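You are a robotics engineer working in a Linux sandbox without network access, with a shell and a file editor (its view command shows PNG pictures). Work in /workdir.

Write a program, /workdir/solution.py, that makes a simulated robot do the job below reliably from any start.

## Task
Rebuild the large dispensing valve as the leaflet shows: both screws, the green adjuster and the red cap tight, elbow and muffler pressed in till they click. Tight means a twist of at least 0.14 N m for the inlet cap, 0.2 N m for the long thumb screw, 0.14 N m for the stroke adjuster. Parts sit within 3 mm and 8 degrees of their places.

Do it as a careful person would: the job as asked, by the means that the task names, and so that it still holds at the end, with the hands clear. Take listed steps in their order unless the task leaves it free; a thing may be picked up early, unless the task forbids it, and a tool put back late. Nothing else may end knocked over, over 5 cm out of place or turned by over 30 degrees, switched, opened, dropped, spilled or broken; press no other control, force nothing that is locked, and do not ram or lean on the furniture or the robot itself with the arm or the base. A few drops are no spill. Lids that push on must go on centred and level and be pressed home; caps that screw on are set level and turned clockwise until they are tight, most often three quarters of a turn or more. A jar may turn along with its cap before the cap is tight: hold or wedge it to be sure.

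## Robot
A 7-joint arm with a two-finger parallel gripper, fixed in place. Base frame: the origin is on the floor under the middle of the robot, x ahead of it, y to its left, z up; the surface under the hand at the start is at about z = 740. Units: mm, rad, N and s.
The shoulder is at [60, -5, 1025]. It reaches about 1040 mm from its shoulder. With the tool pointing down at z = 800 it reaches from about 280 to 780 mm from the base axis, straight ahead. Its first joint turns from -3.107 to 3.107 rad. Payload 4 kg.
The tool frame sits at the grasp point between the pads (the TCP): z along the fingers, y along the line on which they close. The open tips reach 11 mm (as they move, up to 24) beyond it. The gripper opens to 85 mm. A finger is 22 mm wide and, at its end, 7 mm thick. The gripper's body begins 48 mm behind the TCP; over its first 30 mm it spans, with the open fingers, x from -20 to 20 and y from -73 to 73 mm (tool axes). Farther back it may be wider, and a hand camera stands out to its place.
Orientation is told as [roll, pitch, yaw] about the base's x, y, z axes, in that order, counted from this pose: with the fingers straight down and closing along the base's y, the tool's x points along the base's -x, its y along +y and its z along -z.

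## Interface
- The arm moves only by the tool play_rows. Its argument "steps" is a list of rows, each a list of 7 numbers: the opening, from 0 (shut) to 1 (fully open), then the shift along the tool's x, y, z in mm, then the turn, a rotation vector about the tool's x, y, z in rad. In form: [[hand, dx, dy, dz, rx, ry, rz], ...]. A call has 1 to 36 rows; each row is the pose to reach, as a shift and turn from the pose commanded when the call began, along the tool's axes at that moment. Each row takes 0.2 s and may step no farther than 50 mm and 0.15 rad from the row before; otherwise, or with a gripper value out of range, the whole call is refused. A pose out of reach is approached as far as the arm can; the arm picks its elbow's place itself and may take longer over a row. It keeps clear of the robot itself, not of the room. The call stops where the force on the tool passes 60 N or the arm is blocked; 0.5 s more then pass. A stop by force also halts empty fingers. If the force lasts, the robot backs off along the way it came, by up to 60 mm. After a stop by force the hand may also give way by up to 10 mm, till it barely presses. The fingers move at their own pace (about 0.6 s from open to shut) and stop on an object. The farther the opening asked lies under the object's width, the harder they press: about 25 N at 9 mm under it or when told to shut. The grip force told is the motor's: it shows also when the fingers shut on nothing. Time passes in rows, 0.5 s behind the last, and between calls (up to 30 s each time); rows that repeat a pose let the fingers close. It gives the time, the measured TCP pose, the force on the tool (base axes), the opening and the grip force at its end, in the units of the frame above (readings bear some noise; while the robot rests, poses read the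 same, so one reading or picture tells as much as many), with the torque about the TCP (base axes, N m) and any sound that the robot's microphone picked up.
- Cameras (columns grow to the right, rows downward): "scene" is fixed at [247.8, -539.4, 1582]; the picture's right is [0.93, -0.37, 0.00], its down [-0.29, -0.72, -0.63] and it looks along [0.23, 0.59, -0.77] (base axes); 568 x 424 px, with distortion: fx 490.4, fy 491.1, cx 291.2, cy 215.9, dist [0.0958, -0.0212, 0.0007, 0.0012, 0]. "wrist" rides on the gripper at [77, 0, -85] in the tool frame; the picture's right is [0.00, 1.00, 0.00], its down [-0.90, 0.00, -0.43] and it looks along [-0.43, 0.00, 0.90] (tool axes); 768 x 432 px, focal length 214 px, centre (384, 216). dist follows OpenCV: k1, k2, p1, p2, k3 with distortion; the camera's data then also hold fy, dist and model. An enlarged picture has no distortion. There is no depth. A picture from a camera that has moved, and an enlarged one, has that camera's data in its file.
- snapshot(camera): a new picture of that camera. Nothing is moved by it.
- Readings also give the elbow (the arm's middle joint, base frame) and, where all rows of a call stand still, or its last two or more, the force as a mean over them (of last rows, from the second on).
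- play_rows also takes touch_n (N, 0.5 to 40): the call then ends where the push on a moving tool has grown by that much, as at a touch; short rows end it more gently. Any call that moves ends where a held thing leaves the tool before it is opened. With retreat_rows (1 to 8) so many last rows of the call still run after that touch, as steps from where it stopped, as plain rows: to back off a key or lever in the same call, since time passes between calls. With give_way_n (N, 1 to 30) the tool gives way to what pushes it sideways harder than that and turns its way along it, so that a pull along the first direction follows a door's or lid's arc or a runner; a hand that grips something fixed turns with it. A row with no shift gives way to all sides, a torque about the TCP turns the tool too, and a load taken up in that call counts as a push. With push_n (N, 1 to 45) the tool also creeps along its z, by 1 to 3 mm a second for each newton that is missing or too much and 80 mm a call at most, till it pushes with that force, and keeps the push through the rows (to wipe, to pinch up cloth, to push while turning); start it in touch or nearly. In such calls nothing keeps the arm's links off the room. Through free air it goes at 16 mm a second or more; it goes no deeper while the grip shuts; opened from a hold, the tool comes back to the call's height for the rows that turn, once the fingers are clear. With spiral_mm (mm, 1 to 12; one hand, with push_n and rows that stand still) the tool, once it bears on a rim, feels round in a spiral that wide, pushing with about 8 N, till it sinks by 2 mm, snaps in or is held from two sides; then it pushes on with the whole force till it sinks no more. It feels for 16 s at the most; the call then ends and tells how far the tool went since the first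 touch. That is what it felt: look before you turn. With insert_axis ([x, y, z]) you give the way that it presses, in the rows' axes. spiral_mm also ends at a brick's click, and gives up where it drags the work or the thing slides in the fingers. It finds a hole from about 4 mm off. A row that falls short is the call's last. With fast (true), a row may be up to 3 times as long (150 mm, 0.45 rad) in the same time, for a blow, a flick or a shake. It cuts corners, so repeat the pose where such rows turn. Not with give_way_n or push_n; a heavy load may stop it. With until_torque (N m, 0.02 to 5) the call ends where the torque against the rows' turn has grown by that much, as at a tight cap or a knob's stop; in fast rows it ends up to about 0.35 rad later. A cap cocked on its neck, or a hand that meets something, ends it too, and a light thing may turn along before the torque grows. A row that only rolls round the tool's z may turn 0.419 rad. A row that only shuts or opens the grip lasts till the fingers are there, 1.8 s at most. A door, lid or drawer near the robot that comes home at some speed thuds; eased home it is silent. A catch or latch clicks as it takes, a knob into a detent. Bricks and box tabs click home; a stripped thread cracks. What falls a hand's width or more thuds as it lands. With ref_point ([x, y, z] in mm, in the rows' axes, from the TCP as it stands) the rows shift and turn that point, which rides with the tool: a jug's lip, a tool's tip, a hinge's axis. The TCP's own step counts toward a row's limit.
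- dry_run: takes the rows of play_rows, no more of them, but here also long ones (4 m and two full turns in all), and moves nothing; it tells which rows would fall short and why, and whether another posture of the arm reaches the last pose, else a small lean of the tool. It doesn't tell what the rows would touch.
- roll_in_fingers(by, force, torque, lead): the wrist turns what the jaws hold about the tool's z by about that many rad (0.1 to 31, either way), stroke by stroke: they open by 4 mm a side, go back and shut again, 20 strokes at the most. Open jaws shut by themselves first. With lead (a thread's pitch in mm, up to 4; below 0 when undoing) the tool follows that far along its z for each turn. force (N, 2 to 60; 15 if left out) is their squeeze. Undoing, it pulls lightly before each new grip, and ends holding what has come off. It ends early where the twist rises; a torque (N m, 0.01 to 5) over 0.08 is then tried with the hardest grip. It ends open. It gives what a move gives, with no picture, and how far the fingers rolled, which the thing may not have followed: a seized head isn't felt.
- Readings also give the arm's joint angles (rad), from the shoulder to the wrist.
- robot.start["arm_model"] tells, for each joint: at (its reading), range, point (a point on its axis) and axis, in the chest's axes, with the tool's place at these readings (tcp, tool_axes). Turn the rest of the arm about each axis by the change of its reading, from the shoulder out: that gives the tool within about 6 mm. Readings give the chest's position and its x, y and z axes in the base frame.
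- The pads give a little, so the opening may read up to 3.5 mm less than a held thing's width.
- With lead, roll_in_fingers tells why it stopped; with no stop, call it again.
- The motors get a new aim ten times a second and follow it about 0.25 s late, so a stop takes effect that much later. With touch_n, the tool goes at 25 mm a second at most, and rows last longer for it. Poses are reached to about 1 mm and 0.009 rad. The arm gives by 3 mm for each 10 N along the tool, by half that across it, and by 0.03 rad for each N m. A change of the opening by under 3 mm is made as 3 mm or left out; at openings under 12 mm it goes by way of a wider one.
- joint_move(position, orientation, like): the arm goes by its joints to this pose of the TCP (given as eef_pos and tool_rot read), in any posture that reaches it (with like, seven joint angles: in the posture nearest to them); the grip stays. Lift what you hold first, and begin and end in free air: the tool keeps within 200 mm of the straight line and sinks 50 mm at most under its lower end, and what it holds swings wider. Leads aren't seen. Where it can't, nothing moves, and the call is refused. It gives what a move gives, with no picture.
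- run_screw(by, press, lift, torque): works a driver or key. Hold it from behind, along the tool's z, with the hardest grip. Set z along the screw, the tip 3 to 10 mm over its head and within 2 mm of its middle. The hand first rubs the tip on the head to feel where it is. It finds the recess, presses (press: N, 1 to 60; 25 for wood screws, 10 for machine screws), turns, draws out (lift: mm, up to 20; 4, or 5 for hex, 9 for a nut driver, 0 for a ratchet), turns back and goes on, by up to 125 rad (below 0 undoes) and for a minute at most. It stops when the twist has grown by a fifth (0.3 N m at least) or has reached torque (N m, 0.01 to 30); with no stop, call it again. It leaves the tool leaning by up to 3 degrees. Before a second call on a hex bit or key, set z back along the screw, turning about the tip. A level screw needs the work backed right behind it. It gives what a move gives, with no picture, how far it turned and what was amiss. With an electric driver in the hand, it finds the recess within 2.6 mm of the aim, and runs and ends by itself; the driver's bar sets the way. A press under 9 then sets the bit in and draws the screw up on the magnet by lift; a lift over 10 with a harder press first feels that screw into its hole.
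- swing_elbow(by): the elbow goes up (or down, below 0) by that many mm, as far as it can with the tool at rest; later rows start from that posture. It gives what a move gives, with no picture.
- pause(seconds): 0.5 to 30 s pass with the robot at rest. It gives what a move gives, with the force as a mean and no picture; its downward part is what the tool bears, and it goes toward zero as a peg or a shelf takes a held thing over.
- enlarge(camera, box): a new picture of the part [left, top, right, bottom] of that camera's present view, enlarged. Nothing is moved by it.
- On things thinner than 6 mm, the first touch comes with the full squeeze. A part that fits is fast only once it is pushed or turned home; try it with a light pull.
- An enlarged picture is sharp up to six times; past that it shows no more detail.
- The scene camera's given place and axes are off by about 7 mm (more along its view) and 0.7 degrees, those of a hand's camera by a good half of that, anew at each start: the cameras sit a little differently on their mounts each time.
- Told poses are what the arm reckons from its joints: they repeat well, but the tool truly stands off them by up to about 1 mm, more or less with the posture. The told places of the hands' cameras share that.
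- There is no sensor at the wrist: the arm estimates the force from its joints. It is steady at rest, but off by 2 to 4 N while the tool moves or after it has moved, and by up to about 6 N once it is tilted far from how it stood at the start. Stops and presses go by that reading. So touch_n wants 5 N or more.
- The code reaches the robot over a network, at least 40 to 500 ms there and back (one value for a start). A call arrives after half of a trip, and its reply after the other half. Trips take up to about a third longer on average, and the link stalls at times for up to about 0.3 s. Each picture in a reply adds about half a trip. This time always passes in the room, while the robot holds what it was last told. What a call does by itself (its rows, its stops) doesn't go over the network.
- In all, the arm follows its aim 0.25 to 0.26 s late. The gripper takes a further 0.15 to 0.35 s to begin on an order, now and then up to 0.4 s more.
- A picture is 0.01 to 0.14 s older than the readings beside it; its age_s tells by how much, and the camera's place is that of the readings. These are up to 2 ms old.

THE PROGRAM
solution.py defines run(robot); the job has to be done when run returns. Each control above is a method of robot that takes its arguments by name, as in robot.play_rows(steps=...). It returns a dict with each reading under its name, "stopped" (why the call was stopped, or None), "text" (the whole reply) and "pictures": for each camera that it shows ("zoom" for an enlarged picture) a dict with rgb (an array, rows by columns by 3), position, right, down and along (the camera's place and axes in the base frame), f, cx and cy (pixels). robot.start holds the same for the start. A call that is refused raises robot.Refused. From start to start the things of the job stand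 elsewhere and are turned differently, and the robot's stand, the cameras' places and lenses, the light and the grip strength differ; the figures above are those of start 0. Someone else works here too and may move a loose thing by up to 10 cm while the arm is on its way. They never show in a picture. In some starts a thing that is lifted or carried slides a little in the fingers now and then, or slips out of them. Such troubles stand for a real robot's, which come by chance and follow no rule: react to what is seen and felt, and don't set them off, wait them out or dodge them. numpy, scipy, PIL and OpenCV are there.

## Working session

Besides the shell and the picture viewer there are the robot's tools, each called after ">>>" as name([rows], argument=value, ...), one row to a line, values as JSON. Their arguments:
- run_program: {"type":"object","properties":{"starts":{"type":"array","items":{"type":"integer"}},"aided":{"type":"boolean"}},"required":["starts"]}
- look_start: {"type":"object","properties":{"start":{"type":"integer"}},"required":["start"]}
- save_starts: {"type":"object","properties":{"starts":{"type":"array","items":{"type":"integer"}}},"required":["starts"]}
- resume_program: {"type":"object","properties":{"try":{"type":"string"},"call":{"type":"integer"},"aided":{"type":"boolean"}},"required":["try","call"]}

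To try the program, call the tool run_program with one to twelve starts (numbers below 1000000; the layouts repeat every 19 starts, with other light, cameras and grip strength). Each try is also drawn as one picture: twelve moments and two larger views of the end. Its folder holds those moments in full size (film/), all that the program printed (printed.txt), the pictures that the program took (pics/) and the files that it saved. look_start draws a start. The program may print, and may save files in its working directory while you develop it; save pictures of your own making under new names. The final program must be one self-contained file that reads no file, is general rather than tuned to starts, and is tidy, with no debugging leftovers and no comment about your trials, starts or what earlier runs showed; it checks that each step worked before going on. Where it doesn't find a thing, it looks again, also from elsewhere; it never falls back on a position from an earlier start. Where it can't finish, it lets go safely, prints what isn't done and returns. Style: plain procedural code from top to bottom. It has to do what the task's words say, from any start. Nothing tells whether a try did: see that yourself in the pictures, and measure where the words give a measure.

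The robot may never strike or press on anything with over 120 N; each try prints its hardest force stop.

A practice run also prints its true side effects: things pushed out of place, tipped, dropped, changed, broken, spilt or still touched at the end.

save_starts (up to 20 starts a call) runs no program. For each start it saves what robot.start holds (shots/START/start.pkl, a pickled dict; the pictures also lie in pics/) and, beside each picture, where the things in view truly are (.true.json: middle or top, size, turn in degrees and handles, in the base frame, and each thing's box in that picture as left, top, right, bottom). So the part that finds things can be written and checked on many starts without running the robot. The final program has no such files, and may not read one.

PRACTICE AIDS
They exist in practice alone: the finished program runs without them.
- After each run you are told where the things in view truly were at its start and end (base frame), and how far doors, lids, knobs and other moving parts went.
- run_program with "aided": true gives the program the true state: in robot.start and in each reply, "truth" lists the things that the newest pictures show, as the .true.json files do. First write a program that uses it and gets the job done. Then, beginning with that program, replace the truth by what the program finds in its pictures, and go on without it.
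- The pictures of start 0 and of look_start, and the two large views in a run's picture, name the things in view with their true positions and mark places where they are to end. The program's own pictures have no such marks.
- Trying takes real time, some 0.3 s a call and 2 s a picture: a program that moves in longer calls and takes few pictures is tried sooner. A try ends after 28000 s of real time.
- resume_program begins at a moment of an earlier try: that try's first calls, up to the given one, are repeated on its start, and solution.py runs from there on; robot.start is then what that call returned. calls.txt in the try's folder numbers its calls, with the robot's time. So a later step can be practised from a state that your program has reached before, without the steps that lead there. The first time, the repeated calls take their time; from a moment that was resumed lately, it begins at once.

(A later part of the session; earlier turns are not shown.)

```bash
cd /workdir && cat src/i_handle.py src/j_job.py
```

```text
# ---------------------------------------------------------------- picking up and setting down

def still_held():
    """Whether the fingers still hold their load."""
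    if state.held and not -min(4.5, 0.7 * state.hold.squeeze) < state.reply["gripper_width"] - state.hold.width < 3:
        note("LOST", state.held, state.reply["gripper_width"], state.reply["stopped"], state.reply.get("heard"))
        state.held, state.strayed_to = None, tool_now()[:3, 3]
        set_opening(state.reply["gripper_width"] + 10)
    return state.held is not None


def descend(tool, snug):
    """Lowers the open fingers round a thing; where they fit snugly they feel for it to both sides."""
    for offset in (0, 0.9, -0.9, 1.8, -1.8) if snug else (0,):
        goal = tool @ pose_of(offset * Y)
        if offset:
            glide(raised(state.aim, 5))
            glide(raised(goal, state.aim[2, 3] - goal[2, 3]))
        if glide(goal, 2.5 if snug else 5, touch_n=8 if snug else 12) or tool_now()[2, 3] < goal[2, 3] + 2:
            return True
        note("STOPPED on the way down", state.reply["stopped"], tool_now()[:3, 3] - goal[:3, 3], force_now())
    return False


def way_out(thing):
    """The level shift that takes a held thing from under any clutter before it is lifted."""
    others = around(obstacles(state.held), thing.pose[:3, 3])

    def room_above(shift):
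        return min(room_round(thing.model.solids, pose_of(shift + rise * UP) @ thing.pose, state.clutter) for rise in (15, 30))

    def room_along(shift):
        return min(min(room_round(thing.model.solids, step @ thing.pose, others),
                       hand_room(step @ state.aim, state.hold.width, others))
                   for step in (pose_of(share * shift) for share in (0.3, 0.6, 1)))

    if room_above(0 * UP) > 8:
        return 0 * UP
    return max([0 * UP, *circle(35, 0, 12)[0]], key=lambda shift: room_above(shift) + 4 * min(room_along(shift), 6))


def pick(name, grasp):
    """Looks at a thing from over it, takes it and lifts it; tells whether it is in the hand."""
    thing, hold = state.things[name], grasp.hold
    state.opening = grasp.opening
    depth = hull_of(thing)[:, 2].max() - tips_height(grasp.tool, hold.width)
    hover = within_reach(raised(grasp.tool, depth + 35))
    if not travel(hover) or not refit(look(hull_of(thing), 18), thing):
        return False
    yaws, (_, turn) = closing_yaws(thing, hold), apart(thing.pose, grasp.tool @ grasp.grip)
    if turn > 1 or np.linalg.norm(apply(thing.pose, hold.point) - apply(grasp.tool @ grasp.grip, hold.point)) > 15 or not len(yaws):
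        return False
    tool = grasp_at(thing, hold, min(yaws, key=lambda yaw: abs(wrap(yaw - yaw_of(grasp.tool)))), tilt_of(grasp.tool))
    play(straight(state.aim, raised(tool, depth + 10), 15))
    if not descend(tool, grasp.opening - hold.width < 5):
        glide(hover)
        return False
    set_opening(hold.width - hold.squeeze)
    note("closed", name, state.reply["gripper_width"] - hold.width, "off", tool_now()[:3, 3] - tool[:3, 3], force_now())
    state.held, state.hold, state.grip = name, hold, squared(np.linalg.inv(tool_now()) @ thing.pose, hold)
    if 3 <= state.reply["gripper_width"] - hold.width < 14:
        # A thing that leans only turns square to the pads once it hangs free.
        play(straight(state.aim, raised(tool, 14), 4) + [raised(tool, 14)] * 3)
        note("SQUARED", state.reply["gripper_width"] - hold.width)
        if state.reply["gripper_width"] - hold.width >= 3:
            glide(tool, 4, touch_n=10)
    if state.reply["gripper_width"] < hold.width - 0.5 * hold.squeeze - 1:
        state.doubted.append((thing.kind, middle_of(thing)))
    if not still_held():
        glide(hover)
        return False
    shift = way_out(thing)
    if shift.any():
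        note("WAY OUT", name, shift)
        glide(pose_of(shift + 2 * UP) @ state.aim, 5, touch_n=12)
    glide(raised(state.aim, 55 if thing.kind == "screw" else 30), 15)
    note("lifted", force_now())
    return still_held()


def let_go(pose):
    """Opens the fingers and lifts them off a thing that is left at a pose."""
    thing = state.things[state.held]
    thing.pose, state.held = pose, None
    set_opening(state.hold.width + 8)
    glide(raised(state.aim, max(10.0, hull_of(thing)[:, 2].max() + 15 - tips_height(state.aim, 0))), 15)


def fit_in_hand(view, model, taken, point, swings):
    """A held thing's pose in a picture, after a shift and one of some swings about the point that the pads hold.

    One picture shows a shift across its rays only; a large one is taken for a slide up or down the pads.
    """
    closing = view.tool[:3, 1]
    across = unit(np.cross(closing, point - view.pose[:3, 3]))
    frame = pose_of(point, np.c_[np.cross(closing, across), closing, across])
    poses = [moved_by(taken, np.array([0, 0, 0, 0, swing, 0]), frame) for swing in swings]
    pose = search(view, model, poses, 7, view.covers, np.array([across, 0.12 * closing]))[0]
    shift = (apply(pose, unapply(taken, point)) - point) @ across
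    if abs(shift) > 1.2 and abs(across[2]) > 0.4:
        frame = pose_of(point, np.c_[np.cross(closing, UP), closing, UP])
        pose = pose_of(shift * (UP / across[2] - across)) @ pose
    spread = (0.03, 0.3, 3, 0.004, 0.05 if len(swings) > 1 else 0.001, 0.004)
    return refine([view], model, pose, spread, frame, (5, 4, 3, 2), view.covers)[0]


def measure_grip(view, margin):
    """Fits the held thing to a picture, as it was taken or, where that fits better by a margin, swung in the fingers."""
    thing, taken = state.things[state.held], view.tool @ state.grip
    point = apply(taken, state.hold.point)
    poses = [fit_in_hand(view, thing.model, taken, point, swings) for swings in ([0.0], np.linspace(-0.3, 0.3, 13))]
    fits = [likeness(view, thing.model, pose, view.covers)[0] for pose in poses]
    swung = thing.kind in SWINGING and fits[1] > margin * fits[0]
    change = lambda pose: np.r_[apply(pose, state.hold.point) - point, Rotation.from_matrix(view.tool[:3, :3].T @ pose[:3, :3] @ taken[:3, :3].T @ view.tool[:3, :3]).as_rotvec()[1]]
    note("grip", thing.kind, np.array(fits), change(poses[0]), change(poses[1]), "SLID" * bool(swung))
    true_note(view, thing, poses[int(swung)])
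    state.grip = np.linalg.inv(view.tool) @ poses[int(swung)]


def peck_for_hole(goal, slack):
    """Feels for the hole under a long thing, whose foot may have swung; tells whether it sank or was held in."""
    stop, held_in = raised(goal, state.aim[2, 3] - goal[2, 3]), 0
    beyond = max(-8.0, goal[2, 3] + slack - stop[2, 3])
    for forward, sideways in ((3, 0), (-3, 0), (0, 2), (0, -2), (6.5, 0), (-6.5, 0), (10, 0), (-10, 0)):
        aside = pose_of(forward * np.cross(stop[:3, 1], UP) + sideways * stop[:3, 1]) @ stop
        glide(raised(state.aim, stop[2, 3] + 4 - state.aim[2, 3]))
        glide(raised(aside, 4), 3, touch_n=10)
        glide(raised(aside, beyond), 1.5, touch_n=7)
        note("PECK", forward, sideways, tool_now()[:3, 3] - stop[:3, 3], force_now())
        if not still_held():
            return False
        held_in += np.linalg.norm((tool_now() - aside)[:2, 3]) > 1.8
        if held_in == 2 or tool_now()[2, 3] < stop[2, 3] + 0.5 * beyond:
            glide(raised(stop, beyond), 1.5, touch_n=15)
            glide(goal, 2.5, touch_n=10)
            return still_held()
    return False


def lower(goal, slack=0.0):
    """Lowers the held thing into a hole till the hand is at a pose, or within the slack; tells whether it went in."""

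    def short():
        return tool_now()[2, 3] - goal[2, 3] - slack

    glide(goal, 2.5, touch_n=10)
    note("lowered", state.held, "short", short(), "off", tool_now()[:2, 3] - goal[:2, 3], force_now(), state.reply.get("heard"))
    if not still_held():
        return False
    if state.hold.point[2] > 32:
        return short() < 4 or peck_for_hole(goal, slack)
    if short() > 2:
        rows = [[state.opening / FULLY_OPEN, 0, 0, 0, 0, 0, 0]] * 3
        order("play_rows", steps=rows, push_n=10, spiral_mm=4, insert_axis=(-state.aim[2, :3]).tolist())
        note("SPIRAL", state.reply["stopped"], "short", short(), "off", tool_now()[:2, 3] - goal[:2, 3], force_now())
    return still_held() and short() < 3.5


def set_down(release, goal):
    """Sets the held thing down, on the table or in a rack, in a pose from which it settles at a goal.

    Tells whether it stayed in the hand till there.
    """
    racked = is_racked(kind_of(state.held), goal)
    travel(raised(release @ np.linalg.inv(state.grip), 55 if racked else 20))
    if still_held():
        low = release_pose(state.hold, state.grip, raised(release, -0.5), TABLE - 1)
        if racked:
            lower(low)
        else:
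            glide(low, 2.5, touch_n=6)
        note("set down", tool_now()[:3, 3] - low[:3, 3], force_now())
    if not still_held():
        return False
    let_go(goal)
    return True


def insert(plan):
    """Carries the held thing over its socket, aims by a picture of both and lowers it; tells whether it went in."""
    thing, place = state.things[state.held], plan.place
    host = state.things[place.host]

    def over(host_pose):
        return raised(host_pose @ plan.spot, place.rise) @ np.linalg.inv(state.grip)

    for margin in (1.35, 1.1):
        arrived = travel(over(host.pose))
        if not still_held() or not arrived:
            return False
        mouth = apply(host.pose, [place.pose[0, 3], 0, place.mouth])
        view = look(np.vstack([apply(tool_now() @ state.grip, thing.model.hull), mouth + CORNERS * [20, 20, 0]]), 12)
        measure_grip(view, margin)
        covers = covers_round(view, host) + [(thing.model, view.tool @ state.grip)]
        if host.kind.endswith("rack"):
            host.pose = fit_resting(view, host, 5, 0.01, covers)
        host_pose, match = refine([view], host.model, host.pose, (0.5, 0.5, 0.05, 0.001, 0.001, 0.002), covers=covers)
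        shot(view, "insert " + state.held, (thing.model, view.tool @ state.grip), (host.model, host_pose))
        low = release_pose(state.hold, state.grip, host_pose @ plan.spot, host_pose[2, 3] + place.mouth)
        slack = max(0.0, (host_pose @ plan.spot @ np.linalg.inv(state.grip))[2, 3] + place.slack - low[2, 3])
        glide(over(host_pose), 5)
        glide(raised(state.aim, 4 - HOVER), 5)
        note("host", match, host_pose[:3, 3] - host.pose[:3, 3], "aim error", tool_now()[:3, 3] - state.aim[:3, 3])
        if lower(low, slack):
            return True
        if not state.held:
            return False
        glide(raised(state.aim, over(host_pose)[2, 3] - state.aim[2, 3]), 8)
    return False


# ---------------------------------------------------------------- the job

def height_in_place(name):
    """How far above its expected pose a part is seen in the valve; None where it isn't seen from any side."""
    thing, place = state.things[name], SOCKETS[name]
    host, hull = state.things[place.host], hull_of(thing)
    mouth = apply(host.pose, [place.pose[0, 3], 0, place.mouth])
    sunk = hull[:, 2].max() < mouth[2] + 5
    points = np.vstack([hull[hull[:, 2] > min(mouth[2], hull[:, 2].max() - 1)], mouth + CORNERS * [25, 25, 0]])
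    heights = []
    for yaw in (PI / 2, PI, 3 * PI / 2):
        view = look_from(points, yaw, 0.3 if sunk else 0.6, 200, 10)
        host_pose = refine([view], host.model, host.pose, (0.5, 0.5, 0.05, 1e-4, 1e-4, 0.002),
                           covers=covers_round(view, host))[0]
        covers, expected = covers_round(view, thing), host_pose @ np.linalg.inv(host.pose) @ thing.pose
        pose = search(view, thing.model, [raised(expected, rise) for rise in np.arange(-2, 13, 2)], 0.7, covers)[0]
        pose = refine([view], thing.model, pose, (0.3, 0.3, 2, 1e-4, 1e-4, 0.02), covers=covers)[0]
        edges, colours = likeness(view, thing.model, pose, covers)
        shot(view, "check " + name, (thing.model, pose), (host.model, host_pose))
        note("check", name, "e", edges, "c", colours, "off", pose[:3, 3] - expected[:3, 3], wrap(heading(pose[:3, 0]) - heading(expected[:3, 0])))
        if edges * math.sqrt(colours) > 0.2:
            heights.append(pose[2, 3] - expected[2, 3])
            if heights[-1] < SEATED:
                break
    return min(heights, default=None)


def turn_in_place(thing):
    """The angle by which a part in the valve is seen to be turned from its expected pose."""
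    view = look_from(hull_of(thing), PI / 2, 0.1, 180, 15)
    covers = covers_round(view, thing)
    poses = [turned_about(thing.pose, thing.pose[:3, 3], turn) for turn in np.arange(-PI, PI, 0.1)]
    pose = search(view, thing.model, poses, 2, covers)[0]
    pose = refine([view], thing.model, pose, (1, 1, 0.5, 1e-4, 1e-4, 0.1), covers=covers)[0]
    shot(view, "turn elbow", (thing.model, pose))
    note("turn", wrap(heading(pose[:3, 0]) - heading(thing.pose[:3, 0])), pose[:3, 3] - thing.pose[:3, 3])
    true_note(view, thing, pose)
    return wrap(heading(pose[:3, 0]) - heading(thing.pose[:3, 0]))


def point_elbow():
    """Turns the loose elbow in its socket till it points as the leaflet shows; tells whether it does."""
    thing = state.things["elbow"]
    axis, turn = thing.pose[:3, 3], turn_in_place(thing)
    for _ in range(5):
        seen = new_thing("elbow", turned_about(thing.pose, axis, turn))
        options = grasps(seen, HOLDS["elbow"][:1], obstacles("elbow")) if abs(turn) > 0.055 else []
        if not options:
            break
        grasp = options[0]
        note("TURNING", turn, grasp.hold.width, grasp.opening, yaw_of(grasp.tool), tilt_of(grasp.tool))
        state.opening = grasp.opening
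        if travel(raised(grasp.tool, 35)) and glide(grasp.tool, 5, touch_n=12):
            set_opening(grasp.hold.width - 4)
            angles = np.linspace(0, np.clip(-turn, -1, 1), 12)
            play([turned_about(grasp.tool, axis, angle) for angle in angles], touch_n=15)
            note("turned", state.reply["stopped"], state.reply["gripper_width"], force_now())
            set_opening(grasp.hold.width + 8)
        glide(raised(state.aim, 35))
        turn = turn_in_place(thing)
    return abs(turn) < 0.12


def press(name, force):
    """Presses on a part's top with the shut fingertips, which go at most 14 mm into its socket."""
    thing, place = state.things[name], SOCKETS[name]
    top = max(hull_of(thing)[:, 2].max(), state.things[place.host].pose[2, 3] + place.mouth)
    tool = tool_pose(np.r_[thing.pose[:2, 3], top + tip_reach(0)], PI / 2)
    state.opening = 0.0
    if travel(raised(tool, 30)):
        if glide(raised(tool, 5), 2.5, touch_n=force):
            glide(raised(tool, -14), 1.2, touch_n=force)
        note("press", name, tool_now()[:3, 3] - tool[:3, 3], force_now(), state.reply["stopped"], state.reply.get("heard"))
        glide(raised(tool, 30))


def twist_reached(asked):
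    """The torque at which the last roll ended: the one asked for, or the one at which the fingers slipped."""
    reason = state.reply["stopped"] or ""
    told = re.search(r"([0-9.]+) N m", reason)
    return float(told[1]) if told else asked if "torque" in reason else 0.0


def tighten(name):
    """Takes a standing part from above and turns it in; tells whether it has twice borne more than its torque."""
    thing, place = state.things[name], SOCKETS[name]
    hold, asked = HOLDS[thing.kind][0], 1.5 * place.torque
    tool = grasp_at(thing, hold, 3 * PI / 2, 0.0)
    state.opening = hold.width + 12
    if not travel(raised(tool, 35)) or not glide(tool, 5, touch_n=12):
        return False
    to_go, proofs = 2 * PI * place.slack / place.lead, 0
    for _ in range(7):
        order("roll_in_fingers", by=31, force=40 if proofs or to_go < -PI else 15, torque=asked, lead=place.lead)
        note("roll", name, state.reply["stopped"], state.reply.get("fingers rolled"), state.reply.get("strokes"), state.aim[:3, 3] - tool[:3, 3], state.reply.get("heard"))
        to_go -= state.reply["fingers rolled"]
        proofs += twist_reached(asked) > 1.1 * place.torque
        if proofs == 2 or "nothing" in (state.reply["stopped"] or ""):
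            break
    glide(raised(state.aim, 35))
    return proofs == 2


def move_aside(name):
    """Moves a loose part to a roomy spot from which it can go on; tells whether it got there."""
    plan = plan_rest(name, obstacles(name), 100)
    if plan: note("ASIDE", name, plan.grasp.hold.width, yaw_of(plan.grasp.tool), tilt_of(plan.grasp.tool), plan.grasp.opening, plan.low[:3, 3])
    if plan is None:
        return False
    if pick(name, plan.grasp) and set_down(plan.release, plan.goal):
        return True
    look_for(name)
    return False


def push_clear(name):
    """Pushes a hemmed-in part towards the open with the shut fingertips; tells whether there was a way to."""
    plan = plan_push(name)
    if plan is None:
        return False
    over, behind, after = plan
    state.opening = 0.0
    state.failed.append(behind)
    if travel(over) and glide(behind, 5, touch_n=10):
        glide(after, 5, touch_n=12)
    note("PUSH", name, after[:3, 3] - behind[:3, 3], yaw_of(behind), tilt_of(behind), tool_now()[:3, 3] - behind[:3, 3], state.reply["stopped"])
    state.strayed_to = middle_of(state.things[name]) + tool_now()[:3, 3] - behind[:3, 3]
    glide(pose_of(over[:3, 3] - behind[:3, 3]) @ state.aim, 5, touch_n=12)
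    return True


def neighbours(name):
    """The loose parts close to a part, the nearest first."""
    near = spatial.cKDTree(hull_of(state.things[name]))
    gaps = {other: near.query(hull_of(thing)[::5])[0].min() for other, thing in state.things.items()
            if other in SOCKETS and other != name and other not in state.done}
    return sorted((other for other in gaps if gaps[other] < 70), key=gaps.get)


def make_room(name):
    """Moves a neighbour of a hemmed-in part where that helps, or else the part; tells whether there was a way to."""
    near = neighbours(name)
    if near and plan_for(name, obstacles(name, *near)) and any(move_aside(other) for other in near):
        return True
    return push_clear(name)


def bring(name):
    """Takes a part into its socket, by way of another resting place where the hand needs one.

    Tells whether it was felt to go in; if not, it has slipped from the fingers right over the socket.
    """
    place, lost = SOCKETS[name], name not in state.things
    seated = raised(home_of(name), place.slack)
    for _ in range(16):
        if lost and not look_for(name):
            raise Unfinished(f"the {name} can't be found")
        thing, plan = state.things[name], plan_for(name, obstacles(name)) or plan_close(name)
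        if plan is None:
            note("NO PLAN", name)
            if not make_room(name):
                state.doubted.append((thing.kind, middle_of(thing)))
            lost = True
            continue
        note("plan", name, "pick", plan.grasp.hold.width, yaw_of(plan.grasp.tool), tilt_of(plan.grasp.tool), plan.grasp.opening, "put", plan.place and plan.place.host, plan.low[:3, 3], yaw_of(plan.low), tilt_of(plan.low))
        lost, state.clicked = not pick(name, plan.grasp), False
        if lost:
            state.failed.append(plan.grasp.tool)
        elif plan.place is None:
            lost = not set_down(plan.release, plan.goal)
        elif insert(plan):
            let_go(seated if plan.place is place else state.things[plan.place.host].pose @ plan.spot)
            if plan.place is place:
                return True
        elif state.held:
            state.failed.append(plan.low)
            lost = not set_down(thing.pose, thing.pose)
        elif plan.place is place and np.linalg.norm((state.strayed_to - plan.low[:3, 3])[:2]) < 12:
            thing.pose = seated
            return False
        else:
            lost = True
    raise Unfinished(f"the {name} can't be got into its place")


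def put_in(name):
    """Brings a part into its socket, anew if it has fallen out; gives the height by which it is seen to stand proud."""
    state.failed = []
    for _ in range(3):
        felt = bring(name)
        thing = state.things[name]
        # The seat lies too deep to show, but the lantern ring only goes home over a seat that is home.
        height = height_in_place(name) if name != "seat" else 0.0 if felt else None
        if name == "buffer ring" and height is None:
            press(name, 12)
            height = height_in_place(name)
        if height is not None:
            return height
        state.doubted.append((thing.kind, middle_of(thing)))
        if not look_for(name):
            if not felt and name != "seat":
                break
            print(f"The {name} doesn't show in its place, but it was let down there and lies nowhere else.")
            state.things[name] = thing
            return 0.0
    raise Unfinished(f"the {name} doesn't stay in its place")


def stands_proud(name):
    return (height_in_place(name) or 0.0) > SEATED


def install(name):
    """Puts a part in, makes it fast where it has a thread or a catch, and checks that it sits in its place."""
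    place = SOCKETS[name]
    if put_in(name) > SEATED:
        press(name, 12)
        if stands_proud(name):
            raise Unfinished(f"the {name} doesn't sit in its place")
    if FAST and place.lead: state.done.append(name); return
    if place.lead:
        if not (tighten(name) or tighten(name)):
            raise Unfinished(f"the {name} doesn't get tight")
    elif place.slack:
        if name == "elbow" and not point_elbow():
            print("Not done: the elbow doesn't point as the leaflet shows.")
        for force in (24, 32, 40):
            if not state.clicked:
                press(name, force)
        if not state.clicked:
            raise Unfinished(f"the {name} doesn't click home")
    if place.slack:
        state.things[name].pose = raised(state.things[name].pose, -place.slack)
        if stands_proud(name):
            raise Unfinished(f"the {name} hasn't gone all the way in")
    state.done.append(name)


def begin(robot):
    picture = robot.start["pictures"]["wrist"]
    state.robot, state.reply = robot, robot.start
    state.aim, state.opening = tool_now(), FULLY_OPEN
    state.camera = state.mount = np.linalg.inv(state.aim) @ told_camera(picture)
    state.focal, state.frame = picture["f"], np.array(picture["rgb"].shape[1::-1], float)
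    state.things, state.clutter, state.done, state.failed, state.doubted = {}, np.zeros((0, 3)), [], [], []
    state.table_top = np.zeros((0, 2))
    state.held = state.hold = state.grip = state.strayed_to = None
    state.clicked = False
    unwind()


def withdraw():
    """Puts back whatever is still in the hand, and takes the hand up and away from the work."""
    if state.held:
        set_down(state.things[state.held].pose, state.things[state.held].pose)
    travel(HOME)


def run(robot):
    begin(robot) if RESUME is None else resume(robot)
    try:
        for shift in (0, 1, -1):
            if "valve" not in state.things:
                take_stock(shift)
        if "valve" not in state.things:
            raise Unfinished("the valve can't be found")
        hemmed_in = [name for name in SOCKETS if name in state.things and name not in state.done and not plan_for(name, foreseen(name))]
        note("hemmed in", hemmed_in)
        for name in SOCKETS:
            checkpoint()
            if name in state.done: continue
            if name == STOP: break
            hemmed_in = [other for other in hemmed_in if other != name and other in state.things and not move_aside(other)]
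            install(name)
    except (Unfinished, robot.Refused) as reason:
        print(f"Stopped: {reason}. Not done: {', '.join(name for name in SOCKETS if name not in state.done)}.")
    withdraw()
    summary()
```

```bash
cd /workdir && cat src/d_fit.py src/e_arm.py
```

```text
# ---------------------------------------------------------------- fitting shapes to pictures

FINE = 2000.0  # Filtered pictures are kept as whole multiples of 1 / FINE, which halves their size.


def project(view, points):
    local = unapply(view.pose, points)
    return local[..., :2] / np.maximum(local[..., 2:], 1.0) * view.f + view.centre


def on_plane(view, pixels, z):
    """Where the rays through pixels meet the level plane at height z."""
    flat = (np.asarray(pixels, float) - view.centre) / view.f
    rays = np.concatenate([flat, np.ones(flat.shape[:-1] + (1,))], -1) @ view.pose[:3, :3].T
    return view.pose[:3, 3] + rays * (z - view.pose[2, 3]) / np.minimum(rays[..., 2:], -1e-3)


def in_frame(view, pixels, margin=3):
    return ((pixels > margin) & (pixels < np.array(view.rgb.shape[1::-1]) - 1 - margin)).all(axis=-1)


def pixels_per_mm(view, point):
    return view.f / unapply(view.pose, point)[2]


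def sample(image, pixels):
    flat = pixels.reshape(-1, pixels.shape[-2], 2).astype(np.float32)
    values = cv2.remap(image, flat[..., 0], flat[..., 1], cv2.INTER_LINEAR, borderMode=cv2.BORDER_CONSTANT)
    return values.reshape(pixels.shape[:-1] + image.shape[2:])


def lookup(image, pixels):
    """The values of a plane picture at the nearest pixels; 0 outside it."""
    columns, rows = np.clip(np.round(pixels).astype(int) + 1, 0, np.array(image.shape[::-1]) + 1).T
    return np.pad(image, 1)[rows, columns]


def edge_field(view, blur):
    """The picture's edges as (cos, sin) of twice their direction, about FINE long on a clear edge."""
    if blur not in view.fields:
        smooth = cv2.GaussianBlur(np.sqrt(view.rgb.astype(np.float32) + 8), (0, 0), blur)
        dx, dy = (cv2.Sobel(smooth, cv2.CV_32F, *order) / 8 for order in ((1, 0), (0, 1)))
        xx, yy, xy = (dx * dx).sum(axis=2), (dy * dy).sum(axis=2), (dx * dy).sum(axis=2)
        floor = max(4 * float(np.median(xx + yy)), (0.16 / blur) ** 2)
        scale = cv2.dilate(xx + yy, np.ones((2 * round(1.2 * blur) + 1,) * 2, np.uint8)) + floor
        view.fields[blur] = SimpleNamespace(smooth=np.int16(FINE * smooth), floor=floor,
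                                            turns=np.int16(np.dstack([xx - yy, 2 * xy]) * (FINE / scale[..., None])))
    return view.fields[blur]


def silhouette(view, solids, pose, margin):
    """The pixels that placed solids cover, with a margin in mm."""
    mask = np.zeros(view.rgb.shape[:2], np.uint8)
    for solid in solids:
        corners = apply(pose @ solid.pose, solid.corners)
        if unapply(view.pose, corners)[:, 2].min() > 10:
            rim = cv2.convexHull(np.round(project(view, corners)).astype(np.int32))
            cv2.fillConvexPoly(mask, rim, 1)
            cv2.polylines(mask, [rim], True, 1, max(1, round(2 * margin * pixels_per_mm(view, corners.mean(axis=0)))))
    return mask > 0


def uncovered(view, points, covers):
    """Which points none of some placed models hides from the camera."""
    shown = np.ones(len(points), bool)
    for model, pose in covers:
        holes = [mouth for mouth in model.holes if mouth.facing > 0]
        shown[shown] = in_sight(model, unapply(pose, points[shown]), unapply(pose, view.pose[:3, 3]), holes)
        if pose is view.tool and shown.any():
            behind = lookup(silhouette(view, model.solids, pose, 0.3), project(view, points))
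            shown &= ~behind | (unapply(pose, points)[:, 2] < 30)
    return shown


def seen_edges(view, model, pose, covers=()):
    """A placed model's visible edge points, their pixels and their normals in the picture."""
    points, along = outline(model, unapply(pose, view.pose[:3, 3]))
    points, along = apply(pose, points), along @ pose[:3, :3].T
    pixels = project(view, points)
    step = project(view, points + 0.1 * along) - pixels
    keep = (np.linalg.norm(step, axis=1) > 0.03 * pixels_per_mm(view, pose[:3, 3])) & uncovered(view, points, covers)
    return points[keep], pixels[keep], unit(step[keep])[:, ::-1] * [1, -1]


def edge_scores(view, pixels, normals, shifts, blur):
    """How well the edges match the picture, for each shift (in pixels) of them all."""
    moved = pixels + shifts[:, None]
    turns = np.c_[normals[:, 0] ** 2 - normals[:, 1] ** 2, 2 * normals[:, 0] * normals[:, 1]]
    total = (sample(edge_field(view, blur).turns, moved) * turns).sum(axis=(1, 2)) / FINE
    return total / np.maximum(in_frame(view, moved).sum(axis=1), 0.6 * len(pixels) + 1)


def edge_offsets(view, pixels, normals, reach):
    """How far along each normal the nearest clear edge lies, and how clear it is (0 to 1)."""
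    field = edge_field(view, 1.0)
    steps = np.arange(-reach - 1.5, reach + 1.6, 0.5)
    values = sample(field.smooth, pixels[:, None] + steps[:, None] * normals[:, None]) / FINE
    slope = np.linalg.norm(values[:, 2:] - values[:, :-2], axis=2)
    before, here, after = slope[:, :-2], slope[:, 1:-1], slope[:, 2:]
    clear = here ** 2 / (here ** 2 + field.floor) * (here >= before) * (here > after)
    best = (clear * here ** 0.3 * np.exp(-(steps[2:-2] / reach) ** 2)).argmax(axis=1)
    before, here, after, clear = (values[np.arange(len(best)), best] for values in (before, here, after, clear))
    offsets = steps[2:-2][best] + 0.25 * (after - before) / np.maximum(2 * here - before - after, 1e-6)
    return offsets * (clear > 0), clear * in_frame(view, pixels, reach + 2)


def edge_equations(view, model, pose, reach, covers=()):
    """For each edge point: its place, its miss in pixels, that miss per mm of motion, and a weight."""
    points, pixels, normals = seen_edges(view, model, pose, covers)
    keep = in_frame(view, pixels)
    if keep.sum() < 8:
        return np.zeros((0, 3)), np.zeros(0), np.zeros((0, 3)), np.zeros(0)
    points, pixels, normals = points[keep], pixels[keep], normals[keep]
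    misses, clear = edge_offsets(view, pixels, normals, reach)
    local = unapply(view.pose, points)
    rates = np.c_[normals, -(normals * local[:, :2]).sum(axis=1) / local[:, 2]] * view.f / local[:, 2:]
    return points, misses, rates @ view.pose[:3, :3].T, clear / (1 + (2.5 * misses / reach) ** 2) ** 2


def moved_by(pose, motion, frame):
    """The pose after a shift and a turn (six numbers) along and about a frame's axes."""
    return frame @ pose_of(motion[:3], spin(motion[3:])) @ np.linalg.inv(frame) @ pose


def refine(views, model, pose, spread, frame=None, reaches=(5, 4, 3, 2, 2), covers=(), prior=None):
    """Fits a pose to the edges; spread tells how far it may stray from the prior, in the frame's axes.

    Returns the pose and the share of the model's edges that the pictures bear out.
    """
    frame = pose_of(pose[:3, 3]) if frame is None else frame
    prior = pose if prior is None else prior
    stiffness = np.diag(np.array(spread, float) ** -2)
    for reach in reaches:
        stray = np.linalg.inv(frame) @ pose @ np.linalg.inv(prior) @ frame
        matrix = stiffness.copy()
        pull = -stiffness @ np.r_[stray[:3, 3], Rotation.from_matrix(stray[:3, :3]).as_rotvec()]
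        matches = [np.zeros(1)]
        for view in views:
            points, misses, rates, weights = edge_equations(view, model, pose, reach, covers)
            rates = rates @ frame[:3, :3]
            rows = np.c_[rates, np.cross(unapply(frame, points), rates)]
            matrix += 0.3 * (rows.T * weights) @ rows
            pull += 0.3 * (rows.T * weights) @ misses
            matches.append(np.sqrt(weights))
        pose = moved_by(pose, np.linalg.solve(matrix, pull), frame)
    return pose, float(np.concatenate(matches).mean())


def grid_shifts(reach, step):
    ticks = np.arange(-round(reach / step), round(reach / step) + 1) * step
    shifts = np.stack(np.meshgrid(ticks, ticks), -1).reshape(-1, 2)
    return shifts[np.hypot(*shifts.T) <= reach + 0.5 * step]


def search(view, model, poses, reach, covers=(), across=np.eye(3)[:2]):
    """The best of some poses, each tried all over a disc (radius reach, spanned by across)."""
    scale = pixels_per_mm(view, poses[0][:3, 3])
    blur = float(np.clip(round(reach * scale / 25), 1, 3))
    shifts = grid_shifts(reach, max(1.2 * blur / scale, reach / 24)) @ across
    best, best_score = poses[0], -1.0
    for pose in poses:
        points, pixels, normals = seen_edges(view, model, pose, covers)
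        if len(points) < 8:
            continue
        middle, some = points.mean(axis=0), slice(None, None, 1 + len(points) // 260)
        in_picture = project(view, middle + shifts) - project(view, middle)
        scores = edge_scores(view, pixels[some], normals[some], in_picture, blur)
        if scores.max() > best_score:
            best, best_score = pose_of(shifts[scores.argmax()]) @ pose, float(scores.max())
    return best, best_score



# ---------------------------------------------------------------- the arm and what it may hit

TABLE, LOOKOUT, LOOSE_HEIGHT = 740.0, 1035.0, 62.0
SHOULDER = np.array([60.0, 0.0, 1025.0])
UPPER_ARM, FOREARM, WRIST = 420.8, 314.4, 310.0
NEAREST, FARTHEST = 250.0, 727.0
FULLY_OPEN = 85.3
DOWN = np.diag([-1.0, 1.0, -1.0])


class Unfinished(Exception):
    """Raised where the job can't be taken any further."""


def tool_pose(place, yaw, tilt=0.0):
    """The fingers close along a level line; a tilt above 0 points them towards the camera's side."""
    return pose_of(place, spin(yaw * UP) @ spin([0, tilt, 0]) @ DOWN)


HOME = tool_pose((400, 0, 1100), PI)


def yaw_of(tool):
    return heading(tool[:3, 1]) - PI / 2


def tilt_of(tool):
    return math.atan2(tool[2, 0], -tool[2, 2])


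def bearing(place):
    return heading(np.asarray(place)[:2] - SHOULDER[:2])


def roll_of(tool):
    """The yaw as the arm feels it: its last joint is at its limits near 0 and a full turn."""
    return (yaw_of(tool) - bearing(tool[:3, 3])) % (2 * PI)


def raised(pose, height):
    return pose_of(height * UP) @ pose


def turned_about(pose, place, angle):
    return moved_by(pose, np.r_[0, 0, 0, angle * UP], pose_of(place))


def apart(one, other):
    """The distance and the angle between two poses."""
    return (float(np.linalg.norm(one[:3, 3] - other[:3, 3])),
            float(Rotation.from_matrix(one[:3, :3].T @ other[:3, :3]).magnitude()))


def tool_now():
    return pose_of(state.reply["eef_pos"], Rotation.from_euler("xyz", state.reply["tool_rot"]).as_matrix() @ DOWN)


def wrist_of(tool):
    return tool[:3, 3] - WRIST * tool[:3, 2] - SHOULDER


def reachable(tool):
    """Whether the arm gets there with its elbow up and its wrist's joints well inside their ranges."""
    wrist = wrist_of(tool)
    span = np.linalg.norm(wrist)
    if not NEAREST - 1 < span < FARTHEST + 1:
        return False
    across = unit(np.cross(UP, wrist))
    forearm = spin(across * math.acos((FOREARM ** 2 + span ** 2 - UPPER_ARM ** 2) / (2 * FOREARM * span))) @ wrist / span
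    hinge = unit(np.cross(forearm, tool[:3, 2]))
    return bool(forearm @ tool[:3, 2] > math.cos(1.9) and hinge @ across > -0.1 and hinge @ tool[:3, 1] < 0.9
                and math.cos(roll_of(tool)) < 0.9)


def within_reach(tool):
    """The pose, drawn towards the shoulder or pushed away from it, and then straightened, as far as the arm needs."""
    for share in np.linspace(0, 1, 11):
        eased = between(tool, tool_pose(tool[:3, 3], yaw_of(tool)), share) if share else tool
        wrist = wrist_of(eased)
        level = np.linalg.norm(wrist[:2])
        limits = np.sqrt(np.maximum(np.array([NEAREST, FARTHEST]) ** 2 - wrist[2] ** 2, 0))
        eased = pose_of(np.r_[wrist[:2] * (np.clip(level, *limits) / level - 1), 0]) @ eased
        if reachable(eased):
            break
    return eased


def tip_reach(width):
    """How far the fingertips reach beyond the TCP at an opening."""
    return math.sqrt(57.5 ** 2 - (width / 2 - 5.7) ** 2) - 33.0


def link(half_width, thickness, start, end):
    """A bar of the gripper between two points (y, z) of the tool's frame."""
    bar = block(None, (-half_width, half_width), (-thickness / 2, thickness / 2), (0, math.dist(start, end)))
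    bar.pose = pose_of((0, *start), spin([math.atan2(start[0] - end[0], end[1] - start[1]), 0, 0])) @ bar.pose
    return bar


@functools.lru_cache(maxsize=256)
def fingers(width):
    """The pads and their linkage at an opening."""
    half, tip = width / 2, tip_reach(width)
    swing = 0.57 - math.asin((half - 5.7) / 57.5)
    knuckle = (30.6 + 31.8 * math.cos(swing), -86.5 + 31.8 * math.sin(swing))
    bars = [(11, 7.5, (half + 3.75, tip), (half + 3.75, tip - 37.5)), (13.5, 9, (half + 5, tip - 19), (half + 28, tip - 52)),
            (20, 12, (half + 7.5, tip - 40), (13, -77)), (13.5, 14, (half + 24, tip - 48), knuckle)]
    return SimpleNamespace(holes=(), solids=[link(x, thickness, *np.multiply(ends, (side, 1)))
                                             for side in (-1, 1) for x, thickness, *ends in bars])


OPEN_PADS = shape([block(None, (-11.4, 11.4), sorted((43.1 * side, 49 * side)), (-26.2, 11.15)) for side in (-1, 1)])
HAND_BODY = [block(None, (-16, 16), (-62, 62), (-100, -64)), block(None, (-43, 43), (-43, 43), (-140, -63)),
             block(None, (-62, -30), (-30, 30), (-115, -68)), block(None, (40, 104), (-24, 24), (-125, -66)),
             block(None, (-48, 80), (-48, 48), (-190, -135)), turned(None, (52, -370), (52, -135))]


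def lowest(solids, pose):
    return min(apply(pose @ solid.pose, solid.corners)[:, 2].min() for solid in solids)


def obstacles(*without):
    """Points all over the things in the room, but for those named."""
    return np.vstack([state.clutter] + [apply(thing.pose, thing.model.hull[::2])
                                        for name, thing in state.things.items() if name not in without])


def room_round(solids, pose, points):
    """The least gap between placed solids and the points, up to 25 mm."""
    corners = np.vstack([apply(pose @ solid.pose, solid.corners) for solid in solids])
    near = points[((points > corners.min(axis=0) - 25) & (points < corners.max(axis=0) + 25)).all(axis=1)]
    return float(min(gap_to(solid, unapply(pose, near)).min(initial=25) for solid in solids))


def hand_room(tool, width, points):
    """The room round the hand at a pose; its body is to keep farther off than its fingers."""
    if lowest(HAND_BODY, tool) < TABLE + 6:
        return -1.0
    return min(room_round(fingers(width).solids, tool, points), room_round(HAND_BODY, tool, points) - 5)


def order(control, **arguments):
    """Calls one of the robot's controls, and keeps its reply and whether it heard a catch take."""
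    state.reply = getattr(state.robot, control)(**arguments)
    state.clicked = state.clicked or "snap" in (state.reply.get("heard") or "")
    state.aim = tool_now()


def play(poses, **options):
    """Takes the tool through the poses, a row each; tells whether it went all the way."""
    for first in range(0, len(poses), 20):
        steps = np.linalg.inv(state.aim) @ np.array(poses[first:first + 20])
        rows = np.c_[np.full(len(steps), state.opening / FULLY_OPEN), steps[:, :3, 3],
                     Rotation.from_matrix(steps[:, :3, :3]).as_rotvec()]
        order("play_rows", steps=rows.tolist(), **options)
        last = poses[first + len(steps) - 1]
        off, askew = apart(last, tool_now())
        if state.reply["stopped"] or off > 6 or askew > 0.04:
            return False
        state.aim = last
    return True


def between(one, other, share):
    turn = Rotation.from_matrix(one[:3, :3].T @ other[:3, :3]).as_rotvec()
    return pose_of(one[:3, 3] + share * (other[:3, 3] - one[:3, 3]), one[:3, :3] @ spin(share * turn))


def straight(one, other, step):
    distance, angle = apart(one, other)
    count = max(1, math.ceil(max(distance / step, angle / 0.12)))
    return [between(one, other, (k + 1) / count) for k in range(count)]


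def glide(goal, step=20.0, **options):
    """Moves in a straight line, by at most that many mm a row."""
    return play(straight(state.aim, goal, step) + [goal], **options)


def arc(start, goal, height):
    """Poses that lead up to a height, round the shoulder and down to the goal, keeping the last joint in range."""
    ends = np.array([[np.linalg.norm(tool[:2, 3] - SHOULDER[:2]), bearing(tool[:3, 3]), roll_of(tool)]
                     for tool in (start, goal)])
    ends[0][2] += 2 * PI * round((state.reply["joint angles"][6] + PI - ends[0][2]) / (2 * PI))
    leans = [pose_of(axes=spin(-yaw_of(tool) * UP) @ tool[:3, :3]) for tool in (start, goal)]
    marks = [raised(start, rise) for rise in np.linspace(0, height - start[2, 3], 5)]
    for share in np.linspace(0, 1, 25):
        radius, angle, roll = ends[0] + share * (ends[1] - ends[0])
        place = [SHOULDER[0] + radius * math.cos(angle), radius * math.sin(angle), height]
        marks.append(pose_of(place, spin((angle + roll) * UP)) @ between(*leans, share))
    marks += [raised(goal, rise) for rise in np.linspace(height - goal[2, 3], 0, 5)]
    marks = [start] + [within_reach(mark) for mark in marks[1:-1]] + [goal]
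    lengths = np.cumsum([0] + [max(np.divide(apart(a, b), (40, 0.12))) + 1e-6 for a, b in zip(marks, marks[1:])])
    places = np.interp(np.linspace(0, lengths[-1], math.ceil(lengths[-1]) + 1)[1:-1], lengths, np.arange(len(marks)))
    return [between(marks[int(place)], marks[int(place) + 1], place % 1) for place in places] + [goal]


def route(goal):
    """The lowest arc to a pose that keeps the hand and its load clear, or else the roomiest."""
    points = obstacles(state.held)
    load = state.things[state.held].model.solids if state.held else None

    def room(tool):
        gap = hand_room(tool, max(state.opening, state.reply["gripper_width"]), points)
        return min(gap, room_round(load, tool @ state.grip, points)) if load else gap

    least_height = max(state.aim[2, 3], goal[2, 3])
    if np.linalg.norm(goal[:2, 3] - state.aim[:2, 3]) > 30 or apart(state.aim, goal)[1] > 0.3:
        hanging = max(tool[2, 3] - lowest(load, tool @ state.grip) for tool in (state.aim, goal)) if load else 0
        least_height = max(least_height, TABLE + LOOSE_HEIGHT + max(hanging, 30))
    wanted = min(15.0, room(state.aim) - 1, room(goal) - 1)
    best, best_room = None, -np.inf
    for rise in (0, 20, 40, 60, 90, 120, 160, 210, 270):
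        poses = arc(state.aim, goal, least_height + rise)
        least = min(room(tool) for tool in straight(state.aim, poses[0], 20) + poses)
        if least > best_room + 1 or least >= wanted:
            best, best_room = poses, least
        if least >= wanted:
            break
    if best_room < wanted: note("tight travel", best_room, wanted)
    return best + [goal]


def travel(goal):
    """Goes to a pose, by way of home where the arm's posture keeps it from there; tells whether it got there."""
    arrived = play(route(goal))
    if not arrived: note("travel cut", state.reply["stopped"], apart(goal, tool_now()), np.array(state.reply["joint angles"]), goal, state.reply["text"])
    if not arrived and not state.reply["stopped"]:
        play(route(within_reach(raised(state.aim, max(0.0, HOME[2, 3] - state.aim[2, 3])))))
        unwind()
        arrived = play(route(goal))
        if not arrived: note("travel cut again", state.reply["stopped"], apart(goal, tool_now()), np.array(state.reply["joint angles"]), goal, state.reply["text"])
    state.aim = between(state.aim, tool_now(), 0.5)
    return arrived


def unwind():
    """Goes home by the joints, into the posture that has the elbow up and the wrist's joints mid-range."""
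    try:
        order("joint_move", position=HOME[:3, 3].tolist(), orientation=[0, 0, PI], like=[0, 0.1, 0, 1.5, 0, 1.5, 0])
        note("unwound", np.array(state.reply["joint angles"]), state.aim, state.reply["stopped"])
    except state.robot.Refused as reason:
        note("REFUSED", reason)


def set_opening(width):
    state.opening = float(np.clip(width, 0, FULLY_OPEN))
    play([state.aim])


def force_now():
    return np.array(state.reply["contact_force"])
```

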